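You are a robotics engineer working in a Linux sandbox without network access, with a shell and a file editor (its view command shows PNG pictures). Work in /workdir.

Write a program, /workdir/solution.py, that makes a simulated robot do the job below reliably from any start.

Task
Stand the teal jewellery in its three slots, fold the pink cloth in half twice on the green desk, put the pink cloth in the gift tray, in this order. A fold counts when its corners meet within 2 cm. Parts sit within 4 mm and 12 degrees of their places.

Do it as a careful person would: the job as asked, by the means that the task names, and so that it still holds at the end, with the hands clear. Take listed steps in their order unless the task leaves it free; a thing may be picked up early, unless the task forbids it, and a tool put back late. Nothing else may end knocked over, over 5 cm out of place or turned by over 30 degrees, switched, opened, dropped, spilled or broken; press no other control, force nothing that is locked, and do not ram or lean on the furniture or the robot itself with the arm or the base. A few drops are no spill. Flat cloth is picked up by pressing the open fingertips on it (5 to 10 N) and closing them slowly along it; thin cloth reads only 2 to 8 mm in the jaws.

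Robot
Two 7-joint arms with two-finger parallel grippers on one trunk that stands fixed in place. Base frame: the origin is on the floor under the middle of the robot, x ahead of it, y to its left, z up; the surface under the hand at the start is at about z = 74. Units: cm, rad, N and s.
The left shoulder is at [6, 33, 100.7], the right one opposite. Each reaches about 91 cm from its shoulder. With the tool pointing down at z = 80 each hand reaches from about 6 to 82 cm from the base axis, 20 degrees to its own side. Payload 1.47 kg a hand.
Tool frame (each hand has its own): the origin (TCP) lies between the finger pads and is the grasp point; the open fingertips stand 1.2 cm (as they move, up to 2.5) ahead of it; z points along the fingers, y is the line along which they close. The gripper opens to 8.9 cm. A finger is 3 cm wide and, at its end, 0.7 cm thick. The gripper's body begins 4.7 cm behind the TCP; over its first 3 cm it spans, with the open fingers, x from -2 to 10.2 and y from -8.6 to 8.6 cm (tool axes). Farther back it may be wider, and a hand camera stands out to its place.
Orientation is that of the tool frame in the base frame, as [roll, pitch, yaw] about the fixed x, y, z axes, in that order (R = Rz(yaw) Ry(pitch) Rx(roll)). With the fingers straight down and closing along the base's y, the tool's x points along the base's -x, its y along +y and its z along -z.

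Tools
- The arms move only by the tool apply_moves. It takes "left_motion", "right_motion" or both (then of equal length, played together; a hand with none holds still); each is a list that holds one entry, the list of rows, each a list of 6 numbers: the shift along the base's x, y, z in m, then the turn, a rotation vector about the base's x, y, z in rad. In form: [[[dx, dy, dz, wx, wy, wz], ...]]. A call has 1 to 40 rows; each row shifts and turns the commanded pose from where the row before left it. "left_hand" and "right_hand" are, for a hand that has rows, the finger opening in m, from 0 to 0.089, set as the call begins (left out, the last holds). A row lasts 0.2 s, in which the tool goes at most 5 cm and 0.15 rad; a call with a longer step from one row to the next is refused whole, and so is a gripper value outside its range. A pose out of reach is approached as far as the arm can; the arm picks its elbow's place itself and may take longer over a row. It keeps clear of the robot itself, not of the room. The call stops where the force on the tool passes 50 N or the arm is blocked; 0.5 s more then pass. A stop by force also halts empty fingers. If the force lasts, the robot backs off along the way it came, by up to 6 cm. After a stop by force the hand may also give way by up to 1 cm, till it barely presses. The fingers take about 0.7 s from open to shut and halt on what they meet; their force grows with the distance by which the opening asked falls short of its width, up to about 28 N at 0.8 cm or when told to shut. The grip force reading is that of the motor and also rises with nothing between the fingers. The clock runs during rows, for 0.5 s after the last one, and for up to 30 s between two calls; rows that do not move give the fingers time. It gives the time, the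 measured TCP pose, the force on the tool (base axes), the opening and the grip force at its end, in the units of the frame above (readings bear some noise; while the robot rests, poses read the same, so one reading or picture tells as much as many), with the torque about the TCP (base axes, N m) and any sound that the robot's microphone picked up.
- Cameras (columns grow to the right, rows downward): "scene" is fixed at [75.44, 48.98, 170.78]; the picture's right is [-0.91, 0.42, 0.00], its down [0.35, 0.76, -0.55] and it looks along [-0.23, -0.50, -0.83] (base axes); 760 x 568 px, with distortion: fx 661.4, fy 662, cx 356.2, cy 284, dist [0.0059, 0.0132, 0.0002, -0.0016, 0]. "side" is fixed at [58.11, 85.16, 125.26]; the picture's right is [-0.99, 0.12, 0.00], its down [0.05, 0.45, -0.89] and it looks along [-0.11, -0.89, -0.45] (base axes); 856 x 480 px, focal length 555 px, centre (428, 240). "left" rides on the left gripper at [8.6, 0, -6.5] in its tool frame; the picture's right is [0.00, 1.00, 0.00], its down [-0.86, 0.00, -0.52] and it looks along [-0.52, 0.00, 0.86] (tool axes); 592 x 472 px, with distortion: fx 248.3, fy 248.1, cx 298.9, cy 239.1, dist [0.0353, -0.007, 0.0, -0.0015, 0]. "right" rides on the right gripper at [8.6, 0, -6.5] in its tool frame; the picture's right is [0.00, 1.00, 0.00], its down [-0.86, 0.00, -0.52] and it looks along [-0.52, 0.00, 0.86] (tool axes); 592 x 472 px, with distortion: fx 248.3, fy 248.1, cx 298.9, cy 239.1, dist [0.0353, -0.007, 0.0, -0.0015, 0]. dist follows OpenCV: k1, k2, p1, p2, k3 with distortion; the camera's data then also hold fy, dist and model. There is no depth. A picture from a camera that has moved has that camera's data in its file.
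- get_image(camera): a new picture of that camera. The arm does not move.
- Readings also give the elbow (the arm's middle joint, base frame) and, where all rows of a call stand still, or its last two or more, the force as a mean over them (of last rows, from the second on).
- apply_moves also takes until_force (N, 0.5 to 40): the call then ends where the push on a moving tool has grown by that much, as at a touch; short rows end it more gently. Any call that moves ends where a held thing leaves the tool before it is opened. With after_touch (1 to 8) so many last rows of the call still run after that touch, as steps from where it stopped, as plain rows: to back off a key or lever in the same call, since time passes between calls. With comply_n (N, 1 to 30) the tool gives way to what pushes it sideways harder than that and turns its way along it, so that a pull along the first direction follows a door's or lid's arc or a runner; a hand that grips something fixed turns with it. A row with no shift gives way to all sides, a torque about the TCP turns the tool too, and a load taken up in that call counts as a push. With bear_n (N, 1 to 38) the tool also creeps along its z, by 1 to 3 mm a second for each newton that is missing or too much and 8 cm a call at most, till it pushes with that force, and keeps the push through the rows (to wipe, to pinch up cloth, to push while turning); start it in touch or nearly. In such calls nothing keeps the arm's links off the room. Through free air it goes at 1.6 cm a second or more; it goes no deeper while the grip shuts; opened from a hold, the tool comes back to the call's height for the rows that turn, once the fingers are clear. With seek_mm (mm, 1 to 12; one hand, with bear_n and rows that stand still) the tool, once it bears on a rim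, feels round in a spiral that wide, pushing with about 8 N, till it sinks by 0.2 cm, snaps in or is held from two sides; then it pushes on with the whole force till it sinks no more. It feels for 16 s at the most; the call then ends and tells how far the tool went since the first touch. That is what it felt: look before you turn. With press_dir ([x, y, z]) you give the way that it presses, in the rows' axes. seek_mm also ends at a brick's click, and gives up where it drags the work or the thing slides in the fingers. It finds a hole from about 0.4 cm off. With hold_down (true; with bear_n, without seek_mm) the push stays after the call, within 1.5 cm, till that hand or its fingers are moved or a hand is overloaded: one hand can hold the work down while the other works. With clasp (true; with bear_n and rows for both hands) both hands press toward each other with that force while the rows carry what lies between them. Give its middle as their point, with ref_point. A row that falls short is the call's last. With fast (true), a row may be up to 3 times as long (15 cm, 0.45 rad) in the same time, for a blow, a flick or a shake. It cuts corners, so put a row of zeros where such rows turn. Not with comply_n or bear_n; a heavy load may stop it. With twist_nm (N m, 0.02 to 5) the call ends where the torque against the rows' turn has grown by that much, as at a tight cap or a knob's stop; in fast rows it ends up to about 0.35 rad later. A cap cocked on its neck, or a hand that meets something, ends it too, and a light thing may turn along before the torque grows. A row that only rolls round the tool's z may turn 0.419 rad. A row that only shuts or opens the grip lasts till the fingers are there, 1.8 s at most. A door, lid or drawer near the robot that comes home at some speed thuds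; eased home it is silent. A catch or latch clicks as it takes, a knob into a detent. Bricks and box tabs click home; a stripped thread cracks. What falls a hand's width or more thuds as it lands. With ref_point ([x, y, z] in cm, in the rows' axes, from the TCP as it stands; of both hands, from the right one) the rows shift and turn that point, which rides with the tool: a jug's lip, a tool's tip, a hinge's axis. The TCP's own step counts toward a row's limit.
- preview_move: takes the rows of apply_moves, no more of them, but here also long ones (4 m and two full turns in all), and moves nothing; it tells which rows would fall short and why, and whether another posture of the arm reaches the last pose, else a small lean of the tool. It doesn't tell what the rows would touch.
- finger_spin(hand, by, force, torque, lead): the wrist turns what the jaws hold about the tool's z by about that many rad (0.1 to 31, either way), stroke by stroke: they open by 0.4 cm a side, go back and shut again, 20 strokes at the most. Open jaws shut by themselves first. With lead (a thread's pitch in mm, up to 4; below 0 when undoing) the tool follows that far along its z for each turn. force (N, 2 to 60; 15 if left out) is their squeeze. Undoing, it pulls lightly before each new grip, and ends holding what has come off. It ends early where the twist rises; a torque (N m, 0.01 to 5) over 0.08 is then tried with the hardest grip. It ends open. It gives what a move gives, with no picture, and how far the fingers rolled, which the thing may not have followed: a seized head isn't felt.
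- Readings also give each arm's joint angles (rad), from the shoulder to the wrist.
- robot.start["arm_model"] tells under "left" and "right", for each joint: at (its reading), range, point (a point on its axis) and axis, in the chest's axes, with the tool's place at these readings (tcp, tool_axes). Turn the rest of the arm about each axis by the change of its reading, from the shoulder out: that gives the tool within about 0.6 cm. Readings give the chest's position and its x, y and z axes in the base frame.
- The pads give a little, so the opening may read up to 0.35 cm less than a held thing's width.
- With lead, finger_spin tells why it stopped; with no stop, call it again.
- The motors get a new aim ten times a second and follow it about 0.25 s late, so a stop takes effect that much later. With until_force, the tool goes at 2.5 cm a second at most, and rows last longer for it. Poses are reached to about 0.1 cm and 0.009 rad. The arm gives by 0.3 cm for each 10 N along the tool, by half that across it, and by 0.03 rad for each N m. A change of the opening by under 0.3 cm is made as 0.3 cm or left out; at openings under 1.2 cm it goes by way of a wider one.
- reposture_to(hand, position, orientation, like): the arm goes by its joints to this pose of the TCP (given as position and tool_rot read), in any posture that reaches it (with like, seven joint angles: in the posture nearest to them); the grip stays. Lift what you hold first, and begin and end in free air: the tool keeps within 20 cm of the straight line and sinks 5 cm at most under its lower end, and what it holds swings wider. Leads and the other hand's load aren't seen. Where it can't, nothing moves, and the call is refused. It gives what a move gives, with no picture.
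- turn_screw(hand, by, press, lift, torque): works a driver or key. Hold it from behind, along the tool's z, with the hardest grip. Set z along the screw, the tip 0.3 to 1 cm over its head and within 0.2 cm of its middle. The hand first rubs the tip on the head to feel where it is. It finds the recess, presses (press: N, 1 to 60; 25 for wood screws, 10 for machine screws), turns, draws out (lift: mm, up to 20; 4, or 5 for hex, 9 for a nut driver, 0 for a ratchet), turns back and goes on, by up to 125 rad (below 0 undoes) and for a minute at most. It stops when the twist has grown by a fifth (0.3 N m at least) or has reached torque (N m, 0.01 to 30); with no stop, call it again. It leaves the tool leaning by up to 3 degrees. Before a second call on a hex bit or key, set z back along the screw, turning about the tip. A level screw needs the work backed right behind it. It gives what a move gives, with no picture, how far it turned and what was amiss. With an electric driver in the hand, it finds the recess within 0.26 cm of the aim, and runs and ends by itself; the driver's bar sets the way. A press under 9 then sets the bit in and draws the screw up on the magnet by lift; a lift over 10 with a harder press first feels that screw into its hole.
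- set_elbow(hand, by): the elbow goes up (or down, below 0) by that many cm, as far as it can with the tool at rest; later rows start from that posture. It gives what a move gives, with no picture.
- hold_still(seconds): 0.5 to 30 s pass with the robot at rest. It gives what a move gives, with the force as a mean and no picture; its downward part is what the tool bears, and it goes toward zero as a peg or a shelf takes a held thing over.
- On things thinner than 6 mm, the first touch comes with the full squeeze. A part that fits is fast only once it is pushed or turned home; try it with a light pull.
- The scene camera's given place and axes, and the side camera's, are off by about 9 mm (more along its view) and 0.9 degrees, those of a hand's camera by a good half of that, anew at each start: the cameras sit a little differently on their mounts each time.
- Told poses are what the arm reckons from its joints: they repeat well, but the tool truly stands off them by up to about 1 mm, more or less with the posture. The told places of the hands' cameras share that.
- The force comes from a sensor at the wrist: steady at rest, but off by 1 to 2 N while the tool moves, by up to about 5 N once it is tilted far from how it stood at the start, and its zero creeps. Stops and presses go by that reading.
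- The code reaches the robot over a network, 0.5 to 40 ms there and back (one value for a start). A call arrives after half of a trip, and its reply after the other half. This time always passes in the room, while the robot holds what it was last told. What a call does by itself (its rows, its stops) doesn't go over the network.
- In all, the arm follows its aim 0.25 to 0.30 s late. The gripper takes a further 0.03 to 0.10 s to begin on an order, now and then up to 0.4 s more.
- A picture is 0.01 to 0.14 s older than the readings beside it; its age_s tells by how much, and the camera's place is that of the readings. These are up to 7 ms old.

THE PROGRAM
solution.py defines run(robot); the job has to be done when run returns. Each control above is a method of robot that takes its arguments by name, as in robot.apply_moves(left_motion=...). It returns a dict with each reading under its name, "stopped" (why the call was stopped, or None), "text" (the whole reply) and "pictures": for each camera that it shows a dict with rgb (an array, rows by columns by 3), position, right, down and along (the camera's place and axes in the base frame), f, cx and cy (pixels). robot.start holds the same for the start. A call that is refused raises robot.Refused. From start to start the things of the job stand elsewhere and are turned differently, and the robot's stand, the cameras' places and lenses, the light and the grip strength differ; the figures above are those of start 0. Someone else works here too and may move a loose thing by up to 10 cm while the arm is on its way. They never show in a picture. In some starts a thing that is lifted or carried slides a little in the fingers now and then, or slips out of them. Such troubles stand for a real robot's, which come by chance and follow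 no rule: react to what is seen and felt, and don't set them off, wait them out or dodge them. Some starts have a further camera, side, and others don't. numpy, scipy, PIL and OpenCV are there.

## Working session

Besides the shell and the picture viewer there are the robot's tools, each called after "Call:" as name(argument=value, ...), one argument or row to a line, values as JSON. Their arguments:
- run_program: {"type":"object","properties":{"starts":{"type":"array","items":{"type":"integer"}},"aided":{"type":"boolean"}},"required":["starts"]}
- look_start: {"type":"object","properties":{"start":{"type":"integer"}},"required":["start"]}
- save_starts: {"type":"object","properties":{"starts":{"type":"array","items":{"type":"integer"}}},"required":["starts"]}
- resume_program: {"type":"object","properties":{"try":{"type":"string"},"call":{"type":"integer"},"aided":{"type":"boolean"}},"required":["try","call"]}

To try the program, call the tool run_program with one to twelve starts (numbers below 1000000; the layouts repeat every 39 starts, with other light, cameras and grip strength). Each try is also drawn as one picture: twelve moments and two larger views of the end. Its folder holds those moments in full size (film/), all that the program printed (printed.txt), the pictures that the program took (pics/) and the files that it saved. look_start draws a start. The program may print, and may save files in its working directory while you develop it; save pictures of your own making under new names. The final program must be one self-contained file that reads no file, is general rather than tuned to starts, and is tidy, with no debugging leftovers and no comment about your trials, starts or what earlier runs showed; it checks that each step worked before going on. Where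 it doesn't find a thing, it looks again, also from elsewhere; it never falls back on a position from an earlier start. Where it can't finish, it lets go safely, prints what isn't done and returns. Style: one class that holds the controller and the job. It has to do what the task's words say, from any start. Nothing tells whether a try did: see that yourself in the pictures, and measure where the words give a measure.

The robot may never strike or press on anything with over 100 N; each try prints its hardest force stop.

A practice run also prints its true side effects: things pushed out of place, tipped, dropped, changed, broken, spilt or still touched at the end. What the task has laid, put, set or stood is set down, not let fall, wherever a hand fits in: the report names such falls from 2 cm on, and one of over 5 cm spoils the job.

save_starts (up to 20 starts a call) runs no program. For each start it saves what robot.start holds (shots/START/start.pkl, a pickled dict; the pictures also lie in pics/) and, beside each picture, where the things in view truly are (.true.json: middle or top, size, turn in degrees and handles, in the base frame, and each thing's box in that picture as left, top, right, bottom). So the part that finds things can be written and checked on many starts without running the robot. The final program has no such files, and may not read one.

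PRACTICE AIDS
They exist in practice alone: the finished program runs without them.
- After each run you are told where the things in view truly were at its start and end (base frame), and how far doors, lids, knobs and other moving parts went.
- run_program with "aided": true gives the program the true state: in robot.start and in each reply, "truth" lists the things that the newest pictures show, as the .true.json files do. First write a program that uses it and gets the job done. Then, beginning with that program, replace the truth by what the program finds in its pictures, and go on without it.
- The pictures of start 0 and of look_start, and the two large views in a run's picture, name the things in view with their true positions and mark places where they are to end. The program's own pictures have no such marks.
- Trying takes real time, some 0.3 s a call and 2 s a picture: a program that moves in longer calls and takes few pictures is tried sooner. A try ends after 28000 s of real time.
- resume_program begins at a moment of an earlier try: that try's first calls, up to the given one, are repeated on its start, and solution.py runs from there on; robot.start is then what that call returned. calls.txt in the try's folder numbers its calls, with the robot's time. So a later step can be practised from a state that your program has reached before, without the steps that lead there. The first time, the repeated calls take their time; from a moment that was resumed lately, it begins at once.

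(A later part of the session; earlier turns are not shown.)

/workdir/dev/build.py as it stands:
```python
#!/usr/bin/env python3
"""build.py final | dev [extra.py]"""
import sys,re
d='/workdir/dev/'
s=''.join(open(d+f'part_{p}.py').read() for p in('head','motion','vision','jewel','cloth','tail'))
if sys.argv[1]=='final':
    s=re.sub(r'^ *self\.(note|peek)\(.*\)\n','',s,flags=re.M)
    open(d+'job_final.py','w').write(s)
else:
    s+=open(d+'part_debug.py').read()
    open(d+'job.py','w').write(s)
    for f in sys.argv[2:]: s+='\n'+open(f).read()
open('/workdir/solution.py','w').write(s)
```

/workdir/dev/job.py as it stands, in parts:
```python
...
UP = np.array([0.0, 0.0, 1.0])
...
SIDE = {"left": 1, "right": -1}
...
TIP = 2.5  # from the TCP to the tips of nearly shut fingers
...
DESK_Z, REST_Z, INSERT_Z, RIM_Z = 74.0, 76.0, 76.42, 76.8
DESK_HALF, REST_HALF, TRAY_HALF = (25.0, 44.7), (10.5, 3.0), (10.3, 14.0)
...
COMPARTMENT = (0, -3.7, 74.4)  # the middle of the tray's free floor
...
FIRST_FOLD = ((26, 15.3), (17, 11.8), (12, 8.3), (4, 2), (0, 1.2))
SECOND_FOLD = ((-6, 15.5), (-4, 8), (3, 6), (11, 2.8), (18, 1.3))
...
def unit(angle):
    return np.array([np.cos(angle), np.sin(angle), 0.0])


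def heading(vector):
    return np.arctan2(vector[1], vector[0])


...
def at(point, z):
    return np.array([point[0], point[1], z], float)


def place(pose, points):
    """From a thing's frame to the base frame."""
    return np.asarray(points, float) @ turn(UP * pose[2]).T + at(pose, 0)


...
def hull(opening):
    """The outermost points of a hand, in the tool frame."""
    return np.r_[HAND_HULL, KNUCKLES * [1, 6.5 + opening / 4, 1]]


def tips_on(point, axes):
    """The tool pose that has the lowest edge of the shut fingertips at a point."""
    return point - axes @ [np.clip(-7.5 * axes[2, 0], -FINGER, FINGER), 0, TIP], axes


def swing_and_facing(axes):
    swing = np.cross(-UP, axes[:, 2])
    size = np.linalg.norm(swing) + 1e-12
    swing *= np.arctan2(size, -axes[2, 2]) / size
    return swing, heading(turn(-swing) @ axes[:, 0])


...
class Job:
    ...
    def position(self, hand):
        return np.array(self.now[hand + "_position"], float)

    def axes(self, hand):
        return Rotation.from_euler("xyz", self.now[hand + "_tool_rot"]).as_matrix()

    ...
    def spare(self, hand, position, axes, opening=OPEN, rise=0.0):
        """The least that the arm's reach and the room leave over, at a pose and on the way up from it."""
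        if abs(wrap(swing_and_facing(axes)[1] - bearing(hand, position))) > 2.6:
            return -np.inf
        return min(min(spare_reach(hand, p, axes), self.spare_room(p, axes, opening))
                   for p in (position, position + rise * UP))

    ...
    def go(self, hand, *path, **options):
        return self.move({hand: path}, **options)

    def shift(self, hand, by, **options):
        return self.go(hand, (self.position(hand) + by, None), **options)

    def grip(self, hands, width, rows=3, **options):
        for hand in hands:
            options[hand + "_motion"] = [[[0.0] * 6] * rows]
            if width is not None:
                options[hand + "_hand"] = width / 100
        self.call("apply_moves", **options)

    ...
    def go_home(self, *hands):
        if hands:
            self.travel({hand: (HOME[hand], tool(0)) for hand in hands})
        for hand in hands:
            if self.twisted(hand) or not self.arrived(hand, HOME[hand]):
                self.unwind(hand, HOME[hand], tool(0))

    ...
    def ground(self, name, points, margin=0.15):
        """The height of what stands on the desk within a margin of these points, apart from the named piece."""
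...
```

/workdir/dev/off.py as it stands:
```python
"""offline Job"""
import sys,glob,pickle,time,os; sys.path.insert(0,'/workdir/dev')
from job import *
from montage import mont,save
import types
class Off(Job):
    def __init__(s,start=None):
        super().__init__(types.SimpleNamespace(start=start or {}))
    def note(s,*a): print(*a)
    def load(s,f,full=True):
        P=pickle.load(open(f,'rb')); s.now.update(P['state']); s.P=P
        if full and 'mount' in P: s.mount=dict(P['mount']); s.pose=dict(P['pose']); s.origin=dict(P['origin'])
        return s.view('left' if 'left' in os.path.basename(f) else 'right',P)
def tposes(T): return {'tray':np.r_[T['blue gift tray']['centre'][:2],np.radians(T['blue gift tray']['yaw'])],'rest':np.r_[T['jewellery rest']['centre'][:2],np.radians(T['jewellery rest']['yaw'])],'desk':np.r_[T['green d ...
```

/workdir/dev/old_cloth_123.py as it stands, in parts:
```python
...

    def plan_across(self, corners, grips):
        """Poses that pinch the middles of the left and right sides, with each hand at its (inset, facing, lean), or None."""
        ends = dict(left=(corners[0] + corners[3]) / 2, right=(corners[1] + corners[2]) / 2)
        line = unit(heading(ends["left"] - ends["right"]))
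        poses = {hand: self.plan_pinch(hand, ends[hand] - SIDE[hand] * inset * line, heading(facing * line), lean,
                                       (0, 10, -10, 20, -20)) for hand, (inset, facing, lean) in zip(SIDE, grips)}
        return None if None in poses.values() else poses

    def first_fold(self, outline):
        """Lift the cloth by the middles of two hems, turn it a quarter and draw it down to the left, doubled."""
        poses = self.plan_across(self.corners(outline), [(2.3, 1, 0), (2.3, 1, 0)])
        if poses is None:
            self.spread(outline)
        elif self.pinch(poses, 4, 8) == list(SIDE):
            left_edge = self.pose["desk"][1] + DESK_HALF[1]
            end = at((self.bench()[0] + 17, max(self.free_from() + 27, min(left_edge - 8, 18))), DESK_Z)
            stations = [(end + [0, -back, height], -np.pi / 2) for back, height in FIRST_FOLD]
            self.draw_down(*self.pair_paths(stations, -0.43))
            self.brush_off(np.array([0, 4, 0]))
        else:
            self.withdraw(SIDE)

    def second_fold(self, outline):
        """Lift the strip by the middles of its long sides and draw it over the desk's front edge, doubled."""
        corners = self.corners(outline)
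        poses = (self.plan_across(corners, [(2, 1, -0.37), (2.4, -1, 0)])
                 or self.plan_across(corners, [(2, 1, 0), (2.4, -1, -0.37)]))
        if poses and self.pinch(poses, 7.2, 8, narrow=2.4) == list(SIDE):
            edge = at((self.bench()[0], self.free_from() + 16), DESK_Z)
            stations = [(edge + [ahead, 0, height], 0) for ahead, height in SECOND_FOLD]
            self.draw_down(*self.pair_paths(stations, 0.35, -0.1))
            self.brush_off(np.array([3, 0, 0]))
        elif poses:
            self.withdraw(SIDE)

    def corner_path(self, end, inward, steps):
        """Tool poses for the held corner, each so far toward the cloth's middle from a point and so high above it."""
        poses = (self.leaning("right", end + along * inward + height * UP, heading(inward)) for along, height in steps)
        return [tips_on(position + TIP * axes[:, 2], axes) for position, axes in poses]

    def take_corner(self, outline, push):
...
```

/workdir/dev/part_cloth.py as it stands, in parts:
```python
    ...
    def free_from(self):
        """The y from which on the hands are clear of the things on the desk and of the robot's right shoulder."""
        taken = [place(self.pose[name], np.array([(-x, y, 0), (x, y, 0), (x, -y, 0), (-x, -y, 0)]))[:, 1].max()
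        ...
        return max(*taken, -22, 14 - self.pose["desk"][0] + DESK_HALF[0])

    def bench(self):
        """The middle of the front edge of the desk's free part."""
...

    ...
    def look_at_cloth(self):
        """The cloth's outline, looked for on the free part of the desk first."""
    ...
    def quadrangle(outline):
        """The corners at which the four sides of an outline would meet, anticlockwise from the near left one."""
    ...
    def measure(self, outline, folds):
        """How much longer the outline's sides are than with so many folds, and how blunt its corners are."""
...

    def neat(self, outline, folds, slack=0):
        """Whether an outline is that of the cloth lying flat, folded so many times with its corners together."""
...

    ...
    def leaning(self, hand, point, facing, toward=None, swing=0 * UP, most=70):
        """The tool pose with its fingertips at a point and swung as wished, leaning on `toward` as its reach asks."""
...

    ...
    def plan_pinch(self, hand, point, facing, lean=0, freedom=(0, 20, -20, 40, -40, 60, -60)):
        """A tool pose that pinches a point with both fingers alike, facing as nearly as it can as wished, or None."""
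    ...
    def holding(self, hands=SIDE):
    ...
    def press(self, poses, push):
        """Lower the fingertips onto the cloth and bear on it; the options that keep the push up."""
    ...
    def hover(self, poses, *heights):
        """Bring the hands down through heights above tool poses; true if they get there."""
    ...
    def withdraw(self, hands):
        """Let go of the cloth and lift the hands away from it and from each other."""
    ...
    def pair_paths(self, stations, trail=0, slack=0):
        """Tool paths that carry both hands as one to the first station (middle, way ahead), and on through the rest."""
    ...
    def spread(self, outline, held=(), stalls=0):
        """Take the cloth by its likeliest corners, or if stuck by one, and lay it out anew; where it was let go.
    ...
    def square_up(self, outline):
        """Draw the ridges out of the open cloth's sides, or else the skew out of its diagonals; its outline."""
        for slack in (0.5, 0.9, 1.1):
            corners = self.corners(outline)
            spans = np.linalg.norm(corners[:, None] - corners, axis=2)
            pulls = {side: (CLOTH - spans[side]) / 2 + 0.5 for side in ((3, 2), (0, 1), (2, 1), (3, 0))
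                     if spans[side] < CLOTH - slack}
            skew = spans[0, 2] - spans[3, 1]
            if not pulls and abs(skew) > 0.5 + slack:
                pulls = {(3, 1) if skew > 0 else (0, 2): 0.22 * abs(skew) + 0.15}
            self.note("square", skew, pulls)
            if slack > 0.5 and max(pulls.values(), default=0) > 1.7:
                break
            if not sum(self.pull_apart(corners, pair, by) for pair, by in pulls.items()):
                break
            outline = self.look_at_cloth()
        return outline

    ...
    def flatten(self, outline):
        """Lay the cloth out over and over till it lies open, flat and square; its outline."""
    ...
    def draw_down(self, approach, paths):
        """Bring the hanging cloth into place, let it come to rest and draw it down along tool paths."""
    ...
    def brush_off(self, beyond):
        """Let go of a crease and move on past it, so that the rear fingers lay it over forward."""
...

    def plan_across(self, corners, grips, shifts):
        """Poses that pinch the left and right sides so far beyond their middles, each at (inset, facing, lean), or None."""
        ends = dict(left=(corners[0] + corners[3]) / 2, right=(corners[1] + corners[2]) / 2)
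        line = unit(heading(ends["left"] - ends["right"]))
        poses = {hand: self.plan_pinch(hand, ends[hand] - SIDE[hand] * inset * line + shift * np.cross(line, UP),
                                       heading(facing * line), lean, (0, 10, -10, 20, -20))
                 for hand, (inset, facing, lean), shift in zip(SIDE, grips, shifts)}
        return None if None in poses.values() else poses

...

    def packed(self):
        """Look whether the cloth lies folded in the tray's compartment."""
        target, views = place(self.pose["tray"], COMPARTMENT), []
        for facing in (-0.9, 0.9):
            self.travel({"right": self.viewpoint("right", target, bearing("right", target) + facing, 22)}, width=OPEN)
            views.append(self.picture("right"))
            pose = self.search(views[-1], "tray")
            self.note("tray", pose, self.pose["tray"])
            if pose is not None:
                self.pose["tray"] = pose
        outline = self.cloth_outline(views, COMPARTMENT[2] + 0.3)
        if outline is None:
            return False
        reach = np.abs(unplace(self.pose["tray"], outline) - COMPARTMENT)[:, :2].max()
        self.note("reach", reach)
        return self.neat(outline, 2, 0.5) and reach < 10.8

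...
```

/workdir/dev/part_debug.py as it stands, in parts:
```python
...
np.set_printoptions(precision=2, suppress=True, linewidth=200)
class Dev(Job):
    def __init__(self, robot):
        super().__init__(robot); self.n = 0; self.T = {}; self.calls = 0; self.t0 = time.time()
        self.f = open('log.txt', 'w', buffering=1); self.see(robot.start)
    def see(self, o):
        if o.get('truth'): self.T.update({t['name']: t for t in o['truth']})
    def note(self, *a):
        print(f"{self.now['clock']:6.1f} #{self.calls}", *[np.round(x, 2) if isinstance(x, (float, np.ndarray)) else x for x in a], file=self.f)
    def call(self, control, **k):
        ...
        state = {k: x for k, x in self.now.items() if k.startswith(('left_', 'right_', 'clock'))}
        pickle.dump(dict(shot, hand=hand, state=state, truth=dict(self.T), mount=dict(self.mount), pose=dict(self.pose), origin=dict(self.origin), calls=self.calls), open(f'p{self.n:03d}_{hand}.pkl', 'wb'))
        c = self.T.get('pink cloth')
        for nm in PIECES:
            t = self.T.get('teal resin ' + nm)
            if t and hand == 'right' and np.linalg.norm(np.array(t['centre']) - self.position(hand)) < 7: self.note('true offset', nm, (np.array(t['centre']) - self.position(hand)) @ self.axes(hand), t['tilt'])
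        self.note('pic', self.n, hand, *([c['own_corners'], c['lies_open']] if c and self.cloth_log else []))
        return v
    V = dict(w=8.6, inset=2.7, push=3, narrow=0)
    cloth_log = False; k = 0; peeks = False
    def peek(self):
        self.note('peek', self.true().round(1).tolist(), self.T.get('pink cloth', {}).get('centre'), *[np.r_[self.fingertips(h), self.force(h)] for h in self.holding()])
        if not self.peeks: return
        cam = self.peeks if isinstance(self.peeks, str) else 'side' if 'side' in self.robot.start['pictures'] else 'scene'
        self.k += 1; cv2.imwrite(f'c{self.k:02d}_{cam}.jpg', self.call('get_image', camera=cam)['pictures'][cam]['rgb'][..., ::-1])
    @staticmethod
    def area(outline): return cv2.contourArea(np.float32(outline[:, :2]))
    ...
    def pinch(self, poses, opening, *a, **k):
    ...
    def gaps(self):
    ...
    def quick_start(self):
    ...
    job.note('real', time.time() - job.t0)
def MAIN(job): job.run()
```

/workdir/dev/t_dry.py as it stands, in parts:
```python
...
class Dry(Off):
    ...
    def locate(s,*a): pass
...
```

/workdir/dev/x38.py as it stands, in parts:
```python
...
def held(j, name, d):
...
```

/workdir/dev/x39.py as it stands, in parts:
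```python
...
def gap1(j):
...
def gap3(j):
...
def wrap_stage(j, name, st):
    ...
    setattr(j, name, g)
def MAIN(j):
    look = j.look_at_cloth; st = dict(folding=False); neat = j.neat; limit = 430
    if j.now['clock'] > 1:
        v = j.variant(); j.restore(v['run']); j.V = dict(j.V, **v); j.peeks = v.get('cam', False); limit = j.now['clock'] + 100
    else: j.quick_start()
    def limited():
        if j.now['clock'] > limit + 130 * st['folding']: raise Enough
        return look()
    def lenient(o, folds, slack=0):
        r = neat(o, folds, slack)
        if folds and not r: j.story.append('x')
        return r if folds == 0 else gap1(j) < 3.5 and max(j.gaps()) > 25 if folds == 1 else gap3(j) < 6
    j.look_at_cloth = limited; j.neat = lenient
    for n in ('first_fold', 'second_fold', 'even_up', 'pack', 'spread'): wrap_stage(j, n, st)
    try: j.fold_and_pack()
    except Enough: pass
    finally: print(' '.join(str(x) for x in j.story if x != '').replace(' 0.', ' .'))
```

```bash
cd /workdir/dev; python3 - <<'E'
s=open('part_cloth.py').read()
def rep(a,b):
    global s
    assert s.count(a)==1,a
    s=s.replace(a,b)
rep('''        for slack in (0.5, 0.9, 1.1):''','''        for slack in (0.5, 0.9, 1.1, 1.2):''')
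rep('''            skew = spans[0, 2] - spans[3, 1]
            if not pulls and abs(skew) > 0.5 + slack:
                pulls = {(3, 1) if skew > 0 else (0, 2): 0.22 * abs(skew) + 0.15}''','''            skew = spans[0, 2] - spans[3, 1] + 0.15
            if not pulls and abs(skew) > 0.55:
                pulls = {(3, 1) if skew > 0 else (0, 2): 0.35 * abs(skew) + 0.35}''')
a=s.index('    def plan_across'); b=s.index('    def packed')
new='''    def plan_across(self, corners, grips):
        """Poses that pinch the middles of the left and right sides, with each hand at its (inset, facing, lean), or None."""
        ends = dict(left=(corners[0] + corners[3]) / 2, right=(corners[1] + corners[2]) / 2)
        line = unit(heading(ends["left"] - ends["right"]))
        poses = {hand: self.plan_pinch(hand, ends[hand] - SIDE[hand] * inset * line, heading(facing * line), lean,
                                       (0, 10, -10, 20, -20)) for hand, (inset, facing, lean) in zip(SIDE, grips)}
        return None if None in poses.values() else poses

    def first_fold(self, outline):
        """Lift the cloth by the middles of two hems, turn it a quarter and draw it down to the left, doubled."""
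        poses = self.plan_across(self.corners(outline), [(2.3, 1, 0), (2.3, 1, 0)])
        if poses is None:
            self.spread(outline)
        elif self.pinch(poses, 4, 8) == list(SIDE):
            left_edge = self.pose["desk"][1] + DESK_HALF[1]
            end = at((self.bench()[0] + 17, max(self.free_from() + 27, min(left_edge - 8, 18))), DESK_Z)
            stations = [(end + [0, -back, height], -np.pi / 2) for back, height in FIRST_FOLD]
            self.draw_down(*self.pair_paths(stations, -0.43))
            self.brush_off(np.array([0, 4, 0]))
        else:
            self.withdraw(SIDE)

    def second_fold(self, outline):
        """Lift the strip by the middles of its long sides and draw it over the desk's front edge, doubled."""
        corners = self.corners(outline)
        poses = (self.plan_across(corners, [(2, 1, -0.37), (2.4, -1, 0)])
                 or self.plan_across(corners, [(2, 1, 0), (2.4, -1, -0.37)]))
        if poses and self.pinch(poses, 7.8, 8, narrow=2.4) == list(SIDE):
            edge = at((self.bench()[0], self.free_from() + 16), DESK_Z)
            stations = [(edge + [ahead, 0, height], 0) for ahead, height in SECOND_FOLD]
            self.draw_down(*self.pair_paths(stations, 0.35, -0.1))
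            self.brush_off(np.array([3, 0, 0]))
        elif poses:
            self.withdraw(SIDE)

    def corner_path(self, end, inward, steps, flip=1):
        """Tool poses for the held corner, each so far toward the cloth's middle from a point and so high above it."""
        poses = (self.leaning("right", end + along * inward + height * UP, heading(inward) + flip * self.V['off']) for along, height in steps)
        return [tips_on(position + TIP * axes[:, 2], axes) for position, axes in poses]

    def laying(self):
        L, H = self.V['L'], self.V['H']
        return ((L, H + 6), (L, H + 0.5), (0.63 * L, 0.58 * H), (0.25 * L, 3), (0, 0.4), (0, 0), (self.V['stroke'], 5), (self.V['stroke'], 0))

    def take_corner(self, outline):
        """Take the folded cloth's open corner and lift it; true if it is held."""
        corners = self.quadrangle(outline)
        inward = unit(heading(corners[3] - corners[1] + (corners[0] - corners[2]) * (self.V['along'] > 0)))
        spot = corners[1] + self.V['along'] * unit(heading(corners[2] - corners[1])) + self.V['inset'] * inward
        pose = self.plan_pinch("right", spot, heading(inward) + self.V['off'], 0, (0, 10, -10))
        if pose is None:
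            return False
        self.pinch({"right": pose}, self.V['w'], self.V['push'], narrow=self.V['narrow'])
        self.peek()
        L = self.V['H']
        self.go("right", *self.corner_path(spot, inward, ((0.37 * L, 4), (0.7 * L, 0.87 * L), (L, L + 6))), step=2.5)
        return bool(self.holding(["right"]))

    def part_fingers(self, pose):
        """Bear on the cloth and open the fingers along it, which draws the ridge between them flat."""
        pressing = self.press({"right": pose}, 5)
        for width in (4, 5.4, 6.5):
            self.grip(["right"], width, rows=2, **pressing)
        self.shift("right", 5 * UP, step=2)
        self.peek()

    def lay_by_corner(self, approach, path):
        """Let the cloth hang from its open corner, which rounds both creases where they belong, and lay it down."""
        *path, low, end, above, ridge = path
        self.draw_down({"right": approach}, {"right": path})
        self.go("right", low, step=0.5, until_force=5)
        self.part_fingers(end)
        if self.V['stroke']:
            self.go("right", above, width=2.4)
            self.hover({"right": ridge}, 1.2)
            self.part_fingers(ridge)

    def even_up(self, outline):
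        """Bring the corners of the folded cloth together and lay it down again where it was."""
        self.go_home("left")
        if self.take_corner(outline):
            inward = unit(np.pi / 2 if self.V['along'] else np.pi / 4)
            home = at((self.bench()[0] + 15, self.free_from() + 17), DESK_Z) - self.V['R'] * inward
            first, *path = self.corner_path(home, inward, self.laying())
            self.lay_by_corner([first], path)

    def plan_packing(self):
        """The tool path that lays the cloth along a diagonal of the compartment, clear of the jewellery."""
        middle, plans = place(self.pose["tray"], COMPARTMENT), []
        LAYING = self.laying()
        for rank, diagonal in enumerate(self.pose["tray"][2] + np.radians([90, 0, 180, -90] if self.V['along'] else [45, 135, -135, -45])):
            path = self.corner_path(middle - self.V['R'] * unit(diagonal), unit(diagonal), ((LAYING[0][0], LAYING[0][1] + 7), *LAYING))
            body = np.concatenate([position + hull(6.5) @ axes.T for position, axes in path])
            room = min((body[:, 2] - self.ground(None, body, 2.5)).min(), *(self.spare("right", *pose, 6.5) for pose in path))
            lean = np.linalg.norm(swing_and_facing(path[-1][1])[0])
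            plans.append((min(room, 1) - lean - rank / 10, path))
        self.note("plan", np.array([p[0] for p in plans]))
        return max(plans, key=lambda plan: plan[0])[1]

    def pack(self, outline):
        """Carry the folded cloth by its open corner into the compartment; true if it lies there neatly."""
        self.go_home("left")
        self.locate("tray", "right")
        if not self.take_corner(outline):
            return False
        above, first, *path = self.plan_packing()
        self.lay_by_corner([(at(self.position("right"), above[0][2]), None), above, first], path)
        return self.packed()

'''
open('part_cloth.py','w').write(s[:a]+new+s[b:])
VAR='''VAR = dict(G1=dict(along=0, inset=2.7, off=0, w=8.6, push=3, narrow=0, L=13.6, H=13.6, R=5.6, stroke=2.4),
           AX=dict(along=7.4, inset=2.4, off=0, w=7.8, push=8, narrow=2.4, L=13, H=11, R=4.9, stroke=3.5),
           OS=dict(along=6.3, inset=3.1, off=-np.pi / 2, w=8.2, push=8, narrow=2.4, L=10.7, H=8.7, R=4, stroke=0))
'''
d=open('part_debug.py').read()
d=d.replace("class Dev(Job):",VAR+"class Dev(Job):").replace("V = dict(w=8.6, inset=2.7, push=3, narrow=0)","V = VAR['OS']")
open('part_debug.py','w').write(d)
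x=open('x39.py').read()
x=x[:x.index('def MAIN')]+'''def MAIN(j):
    look = j.look_at_cloth; st = dict(folding=False); neat = j.neat; limit = 400
    j.quick_start()
    def limited():
        if j.now['clock'] > limit + 140 * st['folding']: raise Enough
        return look()
    j.look_at_cloth = limited
    for n in ('first_fold', 'second_fold', 'even_up', 'pack', 'spread'): wrap_stage(j, n, st)
    def use(name):
        j.V = VAR[name]; j.note('VAR', name); j.story.append(name)
    def seen(folds):
        o = j.look_at_cloth(); j.story.pop(); neat(o, folds); j.story.append(f"b{j.measure(o, folds)[1][1]:.1f}"); return o
    rng = np.random.default_rng()
    try:
        o = j.look_at_cloth()
        while True:
            o = j.flatten(o); j.first_fold(o); o = seen(1)
            if not (gap1(j) < 3.5 and max(j.gaps()) > 25): continue
            j.second_fold(o); o = seen(2)
            order = [*rng.permutation(['AX', 'OS']), 'G1', *rng.permutation(['AX', 'OS', 'G1']), *rng.permutation(['AX', 'OS', 'G1'])]
            for name in order:
                if gap3(j) > 6: return
                use(str(name))
                if j.now['clock'] > 450:
                    j.pack(o); return
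                j.even_up(o); o = seen(2)
            return
    except Enough: pass
    finally: print(' '.join(str(x) for x in j.story if x != '').replace(' 0.', ' .'))
'''
open('x41.py','w').write(x)
E
python3 build.py dev x41.py; sed -i 's/^    V=Dev.V/    V=VAR[os.environ.get("VAR","OS")]/; 1i import os' t_dry.py; for v in OS AX G1; do echo $v; VAR=$v python3 t_dry.py | cut -c1-200 | head -20; done
```

```text
OS
9 [50. 21.] room 22 ["f2 clear 0.4 ('r', '[68. 10. 77.]', '[-0.   0.5 -0.8]', -102)"]
13 [50. 10.] room 22 ["f1 apart -2.0 ('l', '[78. -5. 91.]', '[ 0.3 -0.6 -0.8]', 0)"]
22 [50. 13.] room 28 ["f1 apart -2.0 ('l', '[78. -5. 91.]', '[ 0.3 -0.6 -0.8]', 0)"]
AX
9 [50. 21.] room 22 ["f2 clear 0.4 ('r', '[68. 10. 77.]', '[-0.   0.5 -0.8]', -102)"]
13 [50. 10.] room 22 ["f1 apart -2.0 ('l', '[78. -5. 91.]', '[ 0.3 -0.6 -0.8]', 0)"]
22 [50. 13.] room 28 ["f1 apart -2.0 ('l', '[78. -5. 91.]', '[ 0.3 -0.6 -0.8]', 0)"]
26 [30. 22.] room 23 ["pk apart -1.2 ('r', '[43. 25. 98.]', '[ 0.   0.1 -1. ]', 90)"]
G1
9 [50. 21.] room 22 ["f2 clear 0.4 ('r', '[68. 10. 77.]', '[-0.   0.5 -0.8]', -102)"]
13 [50. 10.] room 22 ["f1 apart -2.0 ('l', '[78. -5. 91.]', '[ 0.3 -0.6 -0.8]', 0)"]
22 [50. 13.] room 28 ["f1 apart -2.0 ('l', '[78. -5. 91.]', '[ 0.3 -0.6 -0.8]', 0)"]
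```

Call:
run_program(
  starts=[643,682,721,652,691,730,640,679,655,694,648,687],
  aided=true,
)

```text
start 643: the program ran to its end; ended at 558 s after 322 calls; force stops 1, the hardest at 50 N; side effects: none; picture: runs/125_start643/film.png
truly, at the start (base frame, cm): blue gift tray middle [60.0, -41.0, 75.4], turned -141.0 degrees; teal resin bangle middle [48.5, 9.8, 78.2], turned 62.0 degrees; teal resin ring middle [45.0, 3.3, 76.5], turned 62.0 degrees; teal resin pendant middle [42.5, -1.4, 76.7], turned 62.0 degrees; pink cloth middle [65.9, 0.9, 75.9], its own corners [[66.3, -8.5, 74.1], [59.4, 1.6, 75.1], [71.8, 9.8, 74.1], [66.8, 7.7, 76.1]], 20% lying open; green desk top [59.9, -16.2, 74.0], turned -90.0 degrees; gift tray top [57.7, -38.1, 74.4], turned -141.0 degrees; jewellery rest middle [46.0, 5.2, 75.0], turned -118.0 degrees
truly, at the end (base frame, cm): blue gift tray middle [59.0, -40.9, 75.4], turned -141.0 degrees; teal resin bangle middle [51.6, -20.7, 78.2], turned 32.0 degrees; teal resin ring middle [45.3, -24.8, 76.5], turned 32.0 degrees; teal resin pendant middle [40.8, -27.6, 76.7], turned 33.0 degrees; pink cloth middle [56.6, -39.9, 75.0], its own corners [[56.9, -30.3, 74.5], [56.9, -30.5, 74.5], [57.6, -32.4, 74.5], [56.4, -30.5, 74.5]], 25% lying open; green desk top [59.9, -16.2, 74.0], turned -90.0 degrees; gift tray top [56.6, -38.0, 74.4], turned -141.0 degrees; jewellery rest middle [47.1, -23.6, 75.0], turned -148.0 degrees
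truly, parts that move: door lever turns from 0 (shut) to 40 (open) degrees: -0 at the start, -0 to -0 on the way, -0 at the end
0.18 .47 .67 .9 .9 .97 .98 F1=0.4 b0.6 F2=0.5 b0.4 OS E=1.8 b0.5 AX E=2.9 b0.3 G1 .25 P=2.2

start 682: the program ran to its end; ended at 550 s after 324 calls; force stops 0; side effects: none; picture: runs/125_start682/film.png
truly, at the start (base frame, cm): blue gift tray middle [60.0, -41.0, 75.4], turned -141.0 degrees; teal resin bangle middle [48.5, 9.8, 78.2], turned 62.0 degrees; teal resin ring middle [45.0, 3.3, 76.5], turned 62.0 degrees; teal resin pendant middle [42.5, -1.4, 76.7], turned 62.0 degrees; pink cloth middle [65.9, 0.9, 75.9], its own corners [[66.3, -8.5, 74.1], [59.4, 1.6, 75.1], [71.8, 9.8, 74.1], [66.8, 7.7, 76.1]], 20% lying open; green desk top [59.9, -16.2, 74.0], turned -90.0 degrees; gift tray top [57.7, -38.1, 74.4], turned -141.0 degrees; jewellery rest middle [46.0, 5.2, 75.0], turned -118.0 degrees
truly, at the end (base frame, cm): blue gift tray middle [60.0, -41.0, 75.4], turned -141.0 degrees; teal resin bangle middle [51.9, -20.6, 78.2], turned 32.0 degrees; teal resin ring middle [45.3, -24.7, 76.5], turned 32.0 degrees; teal resin pendant middle [40.9, -27.5, 76.7], turned 32.0 degrees; pink cloth middle [57.3, -40.3, 75.5], its own corners [[57.1, -31.4, 74.5], [57.5, -33.9, 74.4], [57.5, -34.4, 74.5], [56.7, -32.2, 74.4]], 24% lying open; green desk top [59.9, -16.2, 74.0], turned -90.0 degrees; gift tray top [57.7, -38.1, 74.4], turned -141.0 degrees; jewellery rest middle [47.1, -23.7, 75.0], turned -148.0 degrees
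truly, parts that move: door lever turns from 0 (shut) to 40 (open) degrees: -0 at the start, -0 to -0 on the way, -0 at the end
0.18 .58 .97 .99 1.01 F1=0.7 b0.4 F2=2.5 b1.6 AX E=2.4 b0.9 OS E=4.6 b1.0 G1 E=4.1 b0.3 OS E=3.9 b0.5 G1 .24 P=3.0

start 721: the program ran to its end; ended at 518 s after 321 calls; force stops 0; side effects: none; picture: runs/125_start721/film.png
truly, at the start (base frame, cm): blue gift tray middle [60.0, -41.0, 75.4], turned -141.0 degrees; teal resin bangle middle [48.5, 9.8, 78.2], turned 62.0 degrees; teal resin ring middle [45.0, 3.3, 76.5], turned 62.0 degrees; teal resin pendant middle [42.5, -1.4, 76.7], turned 62.0 degrees; pink cloth middle [65.9, 0.9, 75.9], its own corners [[66.3, -8.5, 74.1], [59.4, 1.6, 75.1], [71.8, 9.8, 74.1], [66.8, 7.7, 76.1]], 20% lying open; green desk top [59.9, -16.2, 74.0], turned -90.0 degrees; gift tray top [57.7, -38.1, 74.4], turned -141.0 degrees; jewellery rest middle [46.0, 5.2, 75.0], turned -118.0 degrees
truly, at the end (base frame, cm): blue gift tray middle [60.0, -41.0, 75.4], turned -141.0 degrees; teal resin bangle middle [51.7, -20.9, 78.2], turned 31.0 degrees; teal resin ring middle [45.4, -24.8, 76.5], turned 31.0 degrees; teal resin pendant middle [40.8, -27.5, 76.7], turned 30.0 degrees; pink cloth middle [56.5, -38.8, 75.1], its own corners [[59.7, -29.5, 74.5], [58.5, -30.6, 74.4], [58.3, -31.0, 74.5], [58.4, -29.3, 74.8]], 24% lying open; green desk top [59.9, -16.2, 74.0], turned -90.0 degrees; gift tray top [57.7, -38.1, 74.4], turned -141.0 degrees; jewellery rest middle [47.2, -23.6, 75.0], turned -149.0 degrees
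truly, parts that move: door lever turns from 0 (shut) to 40 (open) degrees: -0 at the start, -0 to -0 on the way, -0 at the end
0.18 .45 .9 .97 F1=0.4 b0.7 F2=2.0 b1.0 AX E=2.0 b0.9 OS E=1.7 b0.5 G1 E=1.9 b1.5 G1 E=1.7 b0.8 OS .24 P=2.1

start 652: the program ran to its end; ended at 519 s after 289 calls; force stops 0; side effects: none; picture: runs/125_start652/film.png
truly, at the start (base frame, cm): blue gift tray middle [60.8, -22.6, 75.4], turned -87.0 degrees; teal resin bangle middle [44.7, 15.6, 78.2], turned 114.0 degrees; teal resin ring middle [47.7, 8.8, 76.5], turned 114.0 degrees; teal resin pendant middle [49.8, 3.9, 76.7], turned 114.0 degrees; pink cloth middle [64.2, 14.6, 75.9], its own corners [[70.9, 2.9, 74.1], [61.6, 11.3, 74.0], [66.2, 25.7, 74.1], [61.0, 23.4, 76.0]], 23% lying open; green desk top [59.9, -16.2, 74.0], turned -90.0 degrees; gift tray top [57.1, -22.8, 74.4], turned -87.0 degrees; jewellery rest middle [46.8, 10.8, 75.0], turned -66.0 degrees
truly, at the end (base frame, cm): blue gift tray middle [59.7, -23.5, 75.4], turned -85.0 degrees; teal resin bangle middle [40.1, -27.5, 78.2], turned 99.0 degrees; teal resin ring middle [41.2, -34.6, 76.5], turned 99.0 degrees; teal resin pendant middle [42.1, -39.9, 76.7], turned 99.0 degrees; pink cloth middle [59.2, -26.0, 76.0], its own corners [[52.1, -20.4, 74.9], [56.3, -26.2, 74.5], [47.9, -21.1, 75.1], [51.1, -20.2, 74.5]], 24% lying open; green desk top [59.9, -16.2, 74.0], turned -90.0 degrees; gift tray top [56.1, -23.9, 74.4], turned -85.0 degrees; jewellery rest middle [40.9, -32.6, 75.0], turned -81.0 degrees
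truly, parts that move: door lever turns from 0 (shut) to 40 (open) degrees: -0 at the start, -0 to -0 on the way, -0 at the end
0.21 .55 .87 .9 .97 1.0 F1=1.6 b0.8 F2=1.8 b0.3 AX E=3.4 b0.5 OS E=3.9 b1.7 G1 .24 P=9.8x

start 691: the program ran to its end; ended at 372 s after 212 calls; force stops 0; side effects: none; picture: runs/125_start691/film.png
truly, at the start (base frame, cm): blue gift tray middle [60.8, -22.6, 75.4], turned -87.0 degrees; teal resin bangle middle [44.7, 15.6, 78.2], turned 114.0 degrees; teal resin ring middle [47.7, 8.8, 76.5], turned 114.0 degrees; teal resin pendant middle [49.8, 3.9, 76.7], turned 114.0 degrees; pink cloth middle [64.2, 14.6, 75.9], its own corners [[70.9, 2.9, 74.1], [61.6, 11.3, 74.0], [66.2, 25.7, 74.1], [61.0, 23.4, 76.0]], 23% lying open; green desk top [59.9, -16.2, 74.0], turned -90.0 degrees; gift tray top [57.1, -22.8, 74.4], turned -87.0 degrees; jewellery rest middle [46.8, 10.8, 75.0], turned -66.0 degrees
truly, at the end (base frame, cm): blue gift tray middle [60.8, -22.6, 75.4], turned -87.0 degrees; teal resin bangle middle [40.4, -27.6, 78.2], turned 99.0 degrees; teal resin ring middle [41.5, -34.9, 76.5], turned 99.0 degrees; teal resin pendant middle [42.3, -40.1, 76.7], turned 99.0 degrees; pink cloth middle [51.9, 6.7, 75.1], its own corners [[45.9, -0.3, 74.9], [48.5, 1.4, 74.1], [54.8, 3.9, 74.1], [45.5, -1.2, 74.3]], 22% lying open; green desk top [59.9, -16.2, 74.0], turned -90.0 degrees; gift tray top [57.1, -22.8, 74.4], turned -87.0 degrees; jewellery rest middle [41.2, -32.7, 75.0], turned -81.0 degrees
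truly, parts that move: door lever turns from 0 (shut) to 40 (open) degrees: -0 at the start, -0 to -0 on the way, -0 at the end
0.2 .63 .94 .96 .95 .97 1.0 F1=0.4 b0.7 F2=1.1 b0.4 AX E=10.6 b0.7

start 730: the program ran to its end; ended at 528 s after 304 calls; force stops 0; side effects: none; picture: runs/125_start730/film.png
truly, at the start (base frame, cm): blue gift tray middle [60.8, -22.6, 75.4], turned -87.0 degrees; teal resin bangle middle [44.7, 15.6, 78.2], turned 114.0 degrees; teal resin ring middle [47.7, 8.8, 76.5], turned 114.0 degrees; teal resin pendant middle [49.8, 3.9, 76.7], turned 114.0 degrees; pink cloth middle [64.2, 14.6, 75.9], its own corners [[70.9, 2.9, 74.1], [61.6, 11.3, 74.0], [66.2, 25.7, 74.1], [61.0, 23.4, 76.0]], 23% lying open; green desk top [59.9, -16.2, 74.0], turned -90.0 degrees; gift tray top [57.1, -22.8, 74.4], turned -87.0 degrees; jewellery rest middle [46.8, 10.8, 75.0], turned -66.0 degrees
truly, at the end (base frame, cm): blue gift tray middle [60.8, -22.6, 75.4], turned -87.0 degrees; teal resin bangle middle [40.1, -27.4, 78.2], turned 99.0 degrees; teal resin ring middle [41.3, -34.7, 76.5], turned 99.0 degrees; teal resin pendant middle [42.1, -39.9, 76.7], turned 99.0 degrees; pink cloth middle [56.9, -23.7, 75.1], its own corners [[53.6, -17.7, 75.7], [50.1, -16.7, 74.6], [50.6, -16.4, 74.5], [51.7, -17.2, 74.5]], 24% lying open; green desk top [59.9, -16.2, 74.0], turned -90.0 degrees; gift tray top [57.1, -22.8, 74.4], turned -87.0 degrees; jewellery rest middle [40.9, -32.6, 75.0], turned -81.0 degrees
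0.21 .58 .58 .93 .97 .98 F1=0.5 b0.5 F2=1.4 b0.4 AX E=1.5 b0.2 OS E=2.0 b0.6 G1 E=3.8 b0.4 OS .24 P=3.8

start 640: the program ran to its end; ended at 372 s after 209 calls; force stops 0; side effects: none; picture: runs/125_start640/film.png
truly, at the start (base frame, cm): blue gift tray middle [56.1, -21.0, 75.4], turned 147.0 degrees; teal resin bangle middle [45.3, 25.0, 78.2], turned 65.0 degrees; teal resin ring middle [42.2, 18.3, 76.5], turned 65.0 degrees; teal resin pendant middle [40.0, 13.5, 76.7], turned 65.0 degrees; pink cloth middle [52.6, 15.0, 75.7], its own corners [[55.4, 4.5, 74.1], [47.5, 10.3, 74.1], [55.8, 26.1, 74.1], [56.9, 23.7, 74.1]], 22% lying open; green desk top [54.9, -11.2, 74.0], turned -90.0 degrees; gift tray top [58.1, -17.9, 74.4], turned 147.0 degrees; jewellery rest middle [43.1, 20.3, 75.0], turned -115.0 degrees
truly, at the end (base frame, cm): blue gift tray middle [56.1, -21.0, 75.4], turned 147.0 degrees; teal resin bangle middle [35.7, -31.9, 78.2], turned 110.0 degrees; teal resin ring middle [38.3, -38.7, 76.5], turned 111.0 degrees; teal resin pendant middle [40.2, -43.7, 76.7], turned 111.0 degrees; pink cloth middle [46.8, 13.1, 74.9], its own corners [[41.0, 5.6, 74.9], [40.8, 6.3, 74.2], [40.7, 6.2, 74.1], [49.9, 7.5, 74.0]], 22% lying open; green desk top [54.9, -11.2, 74.0], turned -90.0 degrees; gift tray top [58.1, -17.9, 74.4], turned 147.0 degrees
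truly, parts that move: door lever turns from 0 (shut) to 40 (open) degrees: -0 at the start, -0 to -0 on the way, -0 at the end
0.2 .52 .88 .98 1.0 1.01 F1=0.7 b0.2 F2=1.0 b0.3 AX E=9.3 b0.3

start 679: the program ran to its end; ended at 405 s after 235 calls; force stops 0; side effects: none; picture: runs/125_start679/film.png
truly, at the start (base frame, cm): blue gift tray middle [56.1, -21.0, 75.4], turned 147.0 degrees; teal resin bangle middle [45.3, 25.0, 78.2], turned 65.0 degrees; teal resin ring middle [42.2, 18.3, 76.5], turned 65.0 degrees; teal resin pendant middle [40.0, 13.5, 76.7], turned 65.0 degrees; pink cloth middle [52.6, 15.0, 75.7], its own corners [[55.4, 4.5, 74.1], [47.5, 10.3, 74.1], [55.8, 26.1, 74.1], [56.9, 23.7, 74.1]], 22% lying open; green desk top [54.9, -11.2, 74.0], turned -90.0 degrees; gift tray top [58.1, -17.9, 74.4], turned 147.0 degrees; jewellery rest middle [43.1, 20.3, 75.0], turned -115.0 degrees
truly, at the end (base frame, cm): blue gift tray middle [56.1, -21.0, 75.4], turned 147.0 degrees; teal resin bangle middle [35.6, -31.8, 78.2], turned 110.0 degrees; teal resin ring middle [38.1, -38.8, 76.5], turned 111.0 degrees; teal resin pendant middle [40.0, -43.7, 76.7], turned 111.0 degrees; pink cloth middle [44.0, 13.2, 74.4], its own corners [[37.2, 5.3, 74.7], [38.9, 8.7, 74.1], [35.9, 8.8, 74.1], [38.4, 12.0, 74.1]], 28% lying open; green desk top [54.9, -11.2, 74.0], turned -90.0 degrees; gift tray top [58.1, -17.9, 74.4], turned 147.0 degrees
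truly, parts that move: door lever turns from 0 (shut) to 40 (open) degrees: -0 at the start, -0 to -0 on the way, -0 at the end
0.21 .55 .93 .98 1.01 F1=0.6 b0.4 F2=2.2 b1.6 OS E=1.5 b0.3 AX E=6.8 b1.3

start 655: the program ran to its end; ended at 470 s after 260 calls; force stops 0; side effects: none; picture: runs/125_start655/film.png
truly, at the start (base frame, cm): blue gift tray middle [56.5, -36.8, 75.4], turned -7.0 degrees; teal resin bangle middle [48.3, 17.1, 78.2], turned 73.0 degrees; teal resin ring middle [46.1, 10.0, 76.5], turned 73.0 degrees; teal resin pendant middle [44.5, 4.9, 76.7], turned 73.0 degrees; pink cloth middle [61.5, 12.2, 75.7], its own corners [[62.5, 1.9, 74.1], [55.5, 10.9, 74.2], [65.6, 21.6, 74.1], [68.3, 19.9, 74.1]], 25% lying open; green desk top [59.9, -11.2, 74.0], turned -90.0 degrees; gift tray top [56.1, -40.5, 74.4], turned -7.0 degrees; jewellery rest middle [46.7, 12.1, 75.0], turned -107.0 degrees
truly, at the end (base frame, cm): blue gift tray middle [56.5, -36.8, 75.4], turned -7.0 degrees; teal resin bangle middle [39.6, -17.1, 78.2], turned 88.0 degrees; teal resin ring middle [39.3, -24.5, 76.5], turned 88.0 degrees; teal resin pendant middle [39.2, -29.9, 76.7], turned 89.0 degrees; pink cloth middle [50.6, 14.3, 74.9], its own corners [[47.9, 11.8, 74.1], [49.7, 11.4, 74.1], [44.0, 5.7, 74.1], [45.5, 7.8, 74.2]], 26% lying open; green desk top [59.9, -11.2, 74.0], turned -90.0 degrees; gift tray top [56.1, -40.5, 74.4], turned -7.0 degrees; jewellery rest middle [39.5, -22.4, 75.0], turned -92.0 degrees
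truly, parts that move: door lever turns from 0 (shut) to 40 (open) degrees: -0 at the start, -0 to -0 on the way, -0 at the end
0.24 .87 .88 .91 .91 .91 .91 .97 .99 F1=0.5 b0.5 F2=3.7 b0.9 AX E=8.1 b1.5

start 694: the program ran to its end; ended at 410 s after 225 calls; force stops 0; side effects: none; picture: runs/125_start694/film.png
truly, at the start (base frame, cm): blue gift tray middle [56.5, -36.8, 75.4], turned -7.0 degrees; teal resin bangle middle [48.3, 17.1, 78.2], turned 73.0 degrees; teal resin ring middle [46.1, 10.0, 76.5], turned 73.0 degrees; teal resin pendant middle [44.5, 4.9, 76.7], turned 73.0 degrees; pink cloth middle [61.5, 12.2, 75.7], its own corners [[62.5, 1.9, 74.1], [55.5, 10.9, 74.2], [65.6, 21.6, 74.1], [68.3, 19.9, 74.1]], 25% lying open; green desk top [59.9, -11.2, 74.0], turned -90.0 degrees; gift tray top [56.1, -40.5, 74.4], turned -7.0 degrees; jewellery rest middle [46.7, 12.1, 75.0], turned -107.0 degrees
truly, at the end (base frame, cm): blue gift tray middle [56.5, -36.8, 75.4], turned -7.0 degrees; teal resin bangle middle [39.8, -17.2, 78.2], turned 88.0 degrees; teal resin ring middle [39.3, -24.5, 76.5], turned 88.0 degrees; teal resin pendant middle [39.2, -29.8, 76.7], turned 88.0 degrees; pink cloth middle [56.4, 15.7, 74.1], its own corners [[43.5, -0.8, 74.1], [72.7, 3.0, 74.2], [69.0, 31.9, 75.0], [40.1, 28.6, 74.9]], 100% lying open; green desk top [59.9, -11.2, 74.0], turned -90.0 degrees; gift tray top [56.1, -40.5, 74.4], turned -7.0 degrees; jewellery rest middle [39.5, -22.4, 75.0], turned -92.0 degrees
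truly, parts that move: door lever turns from 0 (shut) to 40 (open) degrees: -0 at the start, -0 to -0 on the way, -0 at the end
0.24 .46 .44 .53 .44 .63 .97 1.0

start 648: the program ran to its end; ended at 413 s after 239 calls; force stops 1, the hardest at 50 N; side effects: none; picture: runs/125_start648/film.png
truly, at the start (base frame, cm): blue gift tray middle [60.5, -39.5, 75.4], turned 18.0 degrees; teal resin bangle middle [42.6, 9.2, 78.2], turned 124.0 degrees; teal resin ring middle [46.7, 3.1, 76.5], turned 124.0 degrees; teal resin pendant middle [49.7, -1.3, 76.7], turned 124.0 degrees; pink cloth middle [64.7, 2.7, 75.5], its own corners [[70.2, -6.0, 74.1], [60.1, -1.4, 74.1], [66.4, 15.5, 74.1], [68.8, 13.3, 74.1]], 27% lying open; green desk top [59.9, -16.2, 74.0], turned -90.0 degrees; gift tray top [61.7, -43.0, 74.4], turned 18.0 degrees; jewellery rest middle [45.5, 4.9, 75.0], turned -56.0 degrees
truly, at the end (base frame, cm): blue gift tray middle [60.5, -39.5, 75.4], turned 18.0 degrees; teal resin bangle middle [40.5, -32.8, 78.2], turned 94.0 degrees; teal resin ring middle [41.1, -40.6, 76.5], turned 94.0 degrees; teal resin pendant middle [41.4, -45.9, 76.7], turned 94.0 degrees; pink cloth middle [51.0, -0.7, 74.9], its own corners [[46.5, -4.6, 74.1], [52.5, -7.4, 74.1], [43.8, -12.1, 74.1], [46.3, 0.3, 74.1]], 31% lying open; green desk top [59.9, -16.2, 74.0], turned -90.0 degrees; gift tray top [61.7, -43.0, 74.4], turned 18.0 degrees; jewellery rest middle [40.9, -38.6, 75.0], turned -86.0 degrees
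truly, parts that move: door lever turns from 0 (shut) to 40 (open) degrees: -0 at the start, -0 to -0 on the way, -0 at the end
0.26 .87 .83 .98 1.0 1.01 F1=1.2 b0.6 F2=2.9 b0.9 OS E=2.6 b0.3 AX E=12.6 b0.7

start 687: the program ran to its end; ended at 465 s after 270 calls; force stops 1, the hardest at 50 N; side effects: none; picture: runs/125_start687/film.png
truly, at the start (base frame, cm): blue gift tray middle [60.5, -39.5, 75.4], turned 18.0 degrees; teal resin bangle middle [42.6, 9.2, 78.2], turned 124.0 degrees; teal resin ring middle [46.7, 3.1, 76.5], turned 124.0 degrees; teal resin pendant middle [49.7, -1.3, 76.7], turned 124.0 degrees; pink cloth middle [64.7, 2.7, 75.5], its own corners [[70.2, -6.0, 74.1], [60.1, -1.4, 74.1], [66.4, 15.5, 74.1], [68.8, 13.3, 74.1]], 27% lying open; green desk top [59.9, -16.2, 74.0], turned -90.0 degrees; gift tray top [61.7, -43.0, 74.4], turned 18.0 degrees; jewellery rest middle [45.5, 4.9, 75.0], turned -56.0 degrees
truly, at the end (base frame, cm): blue gift tray middle [60.5, -39.5, 75.4], turned 18.0 degrees; teal resin bangle middle [40.5, -33.4, 78.2], turned 94.0 degrees; teal resin ring middle [41.1, -40.8, 76.5], turned 94.0 degrees; teal resin pendant middle [41.5, -46.1, 76.7], turned 94.0 degrees; pink cloth middle [47.7, -4.6, 74.5], its own corners [[41.0, -12.0, 74.1], [44.6, -7.3, 74.0], [45.8, -8.3, 74.1], [41.1, -11.9, 74.2]], 25% lying open; green desk top [59.9, -16.2, 74.0], turned -90.0 degrees; gift tray top [61.7, -43.0, 74.4], turned 18.0 degrees; jewellery rest middle [40.9, -38.6, 75.0], turned -86.0 degrees
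truly, parts that move: door lever turns from 0 (shut) to 40 (open) degrees: -0 at the start, -0 to -0 on the way, -0 at the end
0.26 .83 .86 .85 .98 1.0 1.02 F1=0.2 b0.5 F2=0.8 b0.2 OS E=2.9 b0.5 AX E=6.1 b0.3
```

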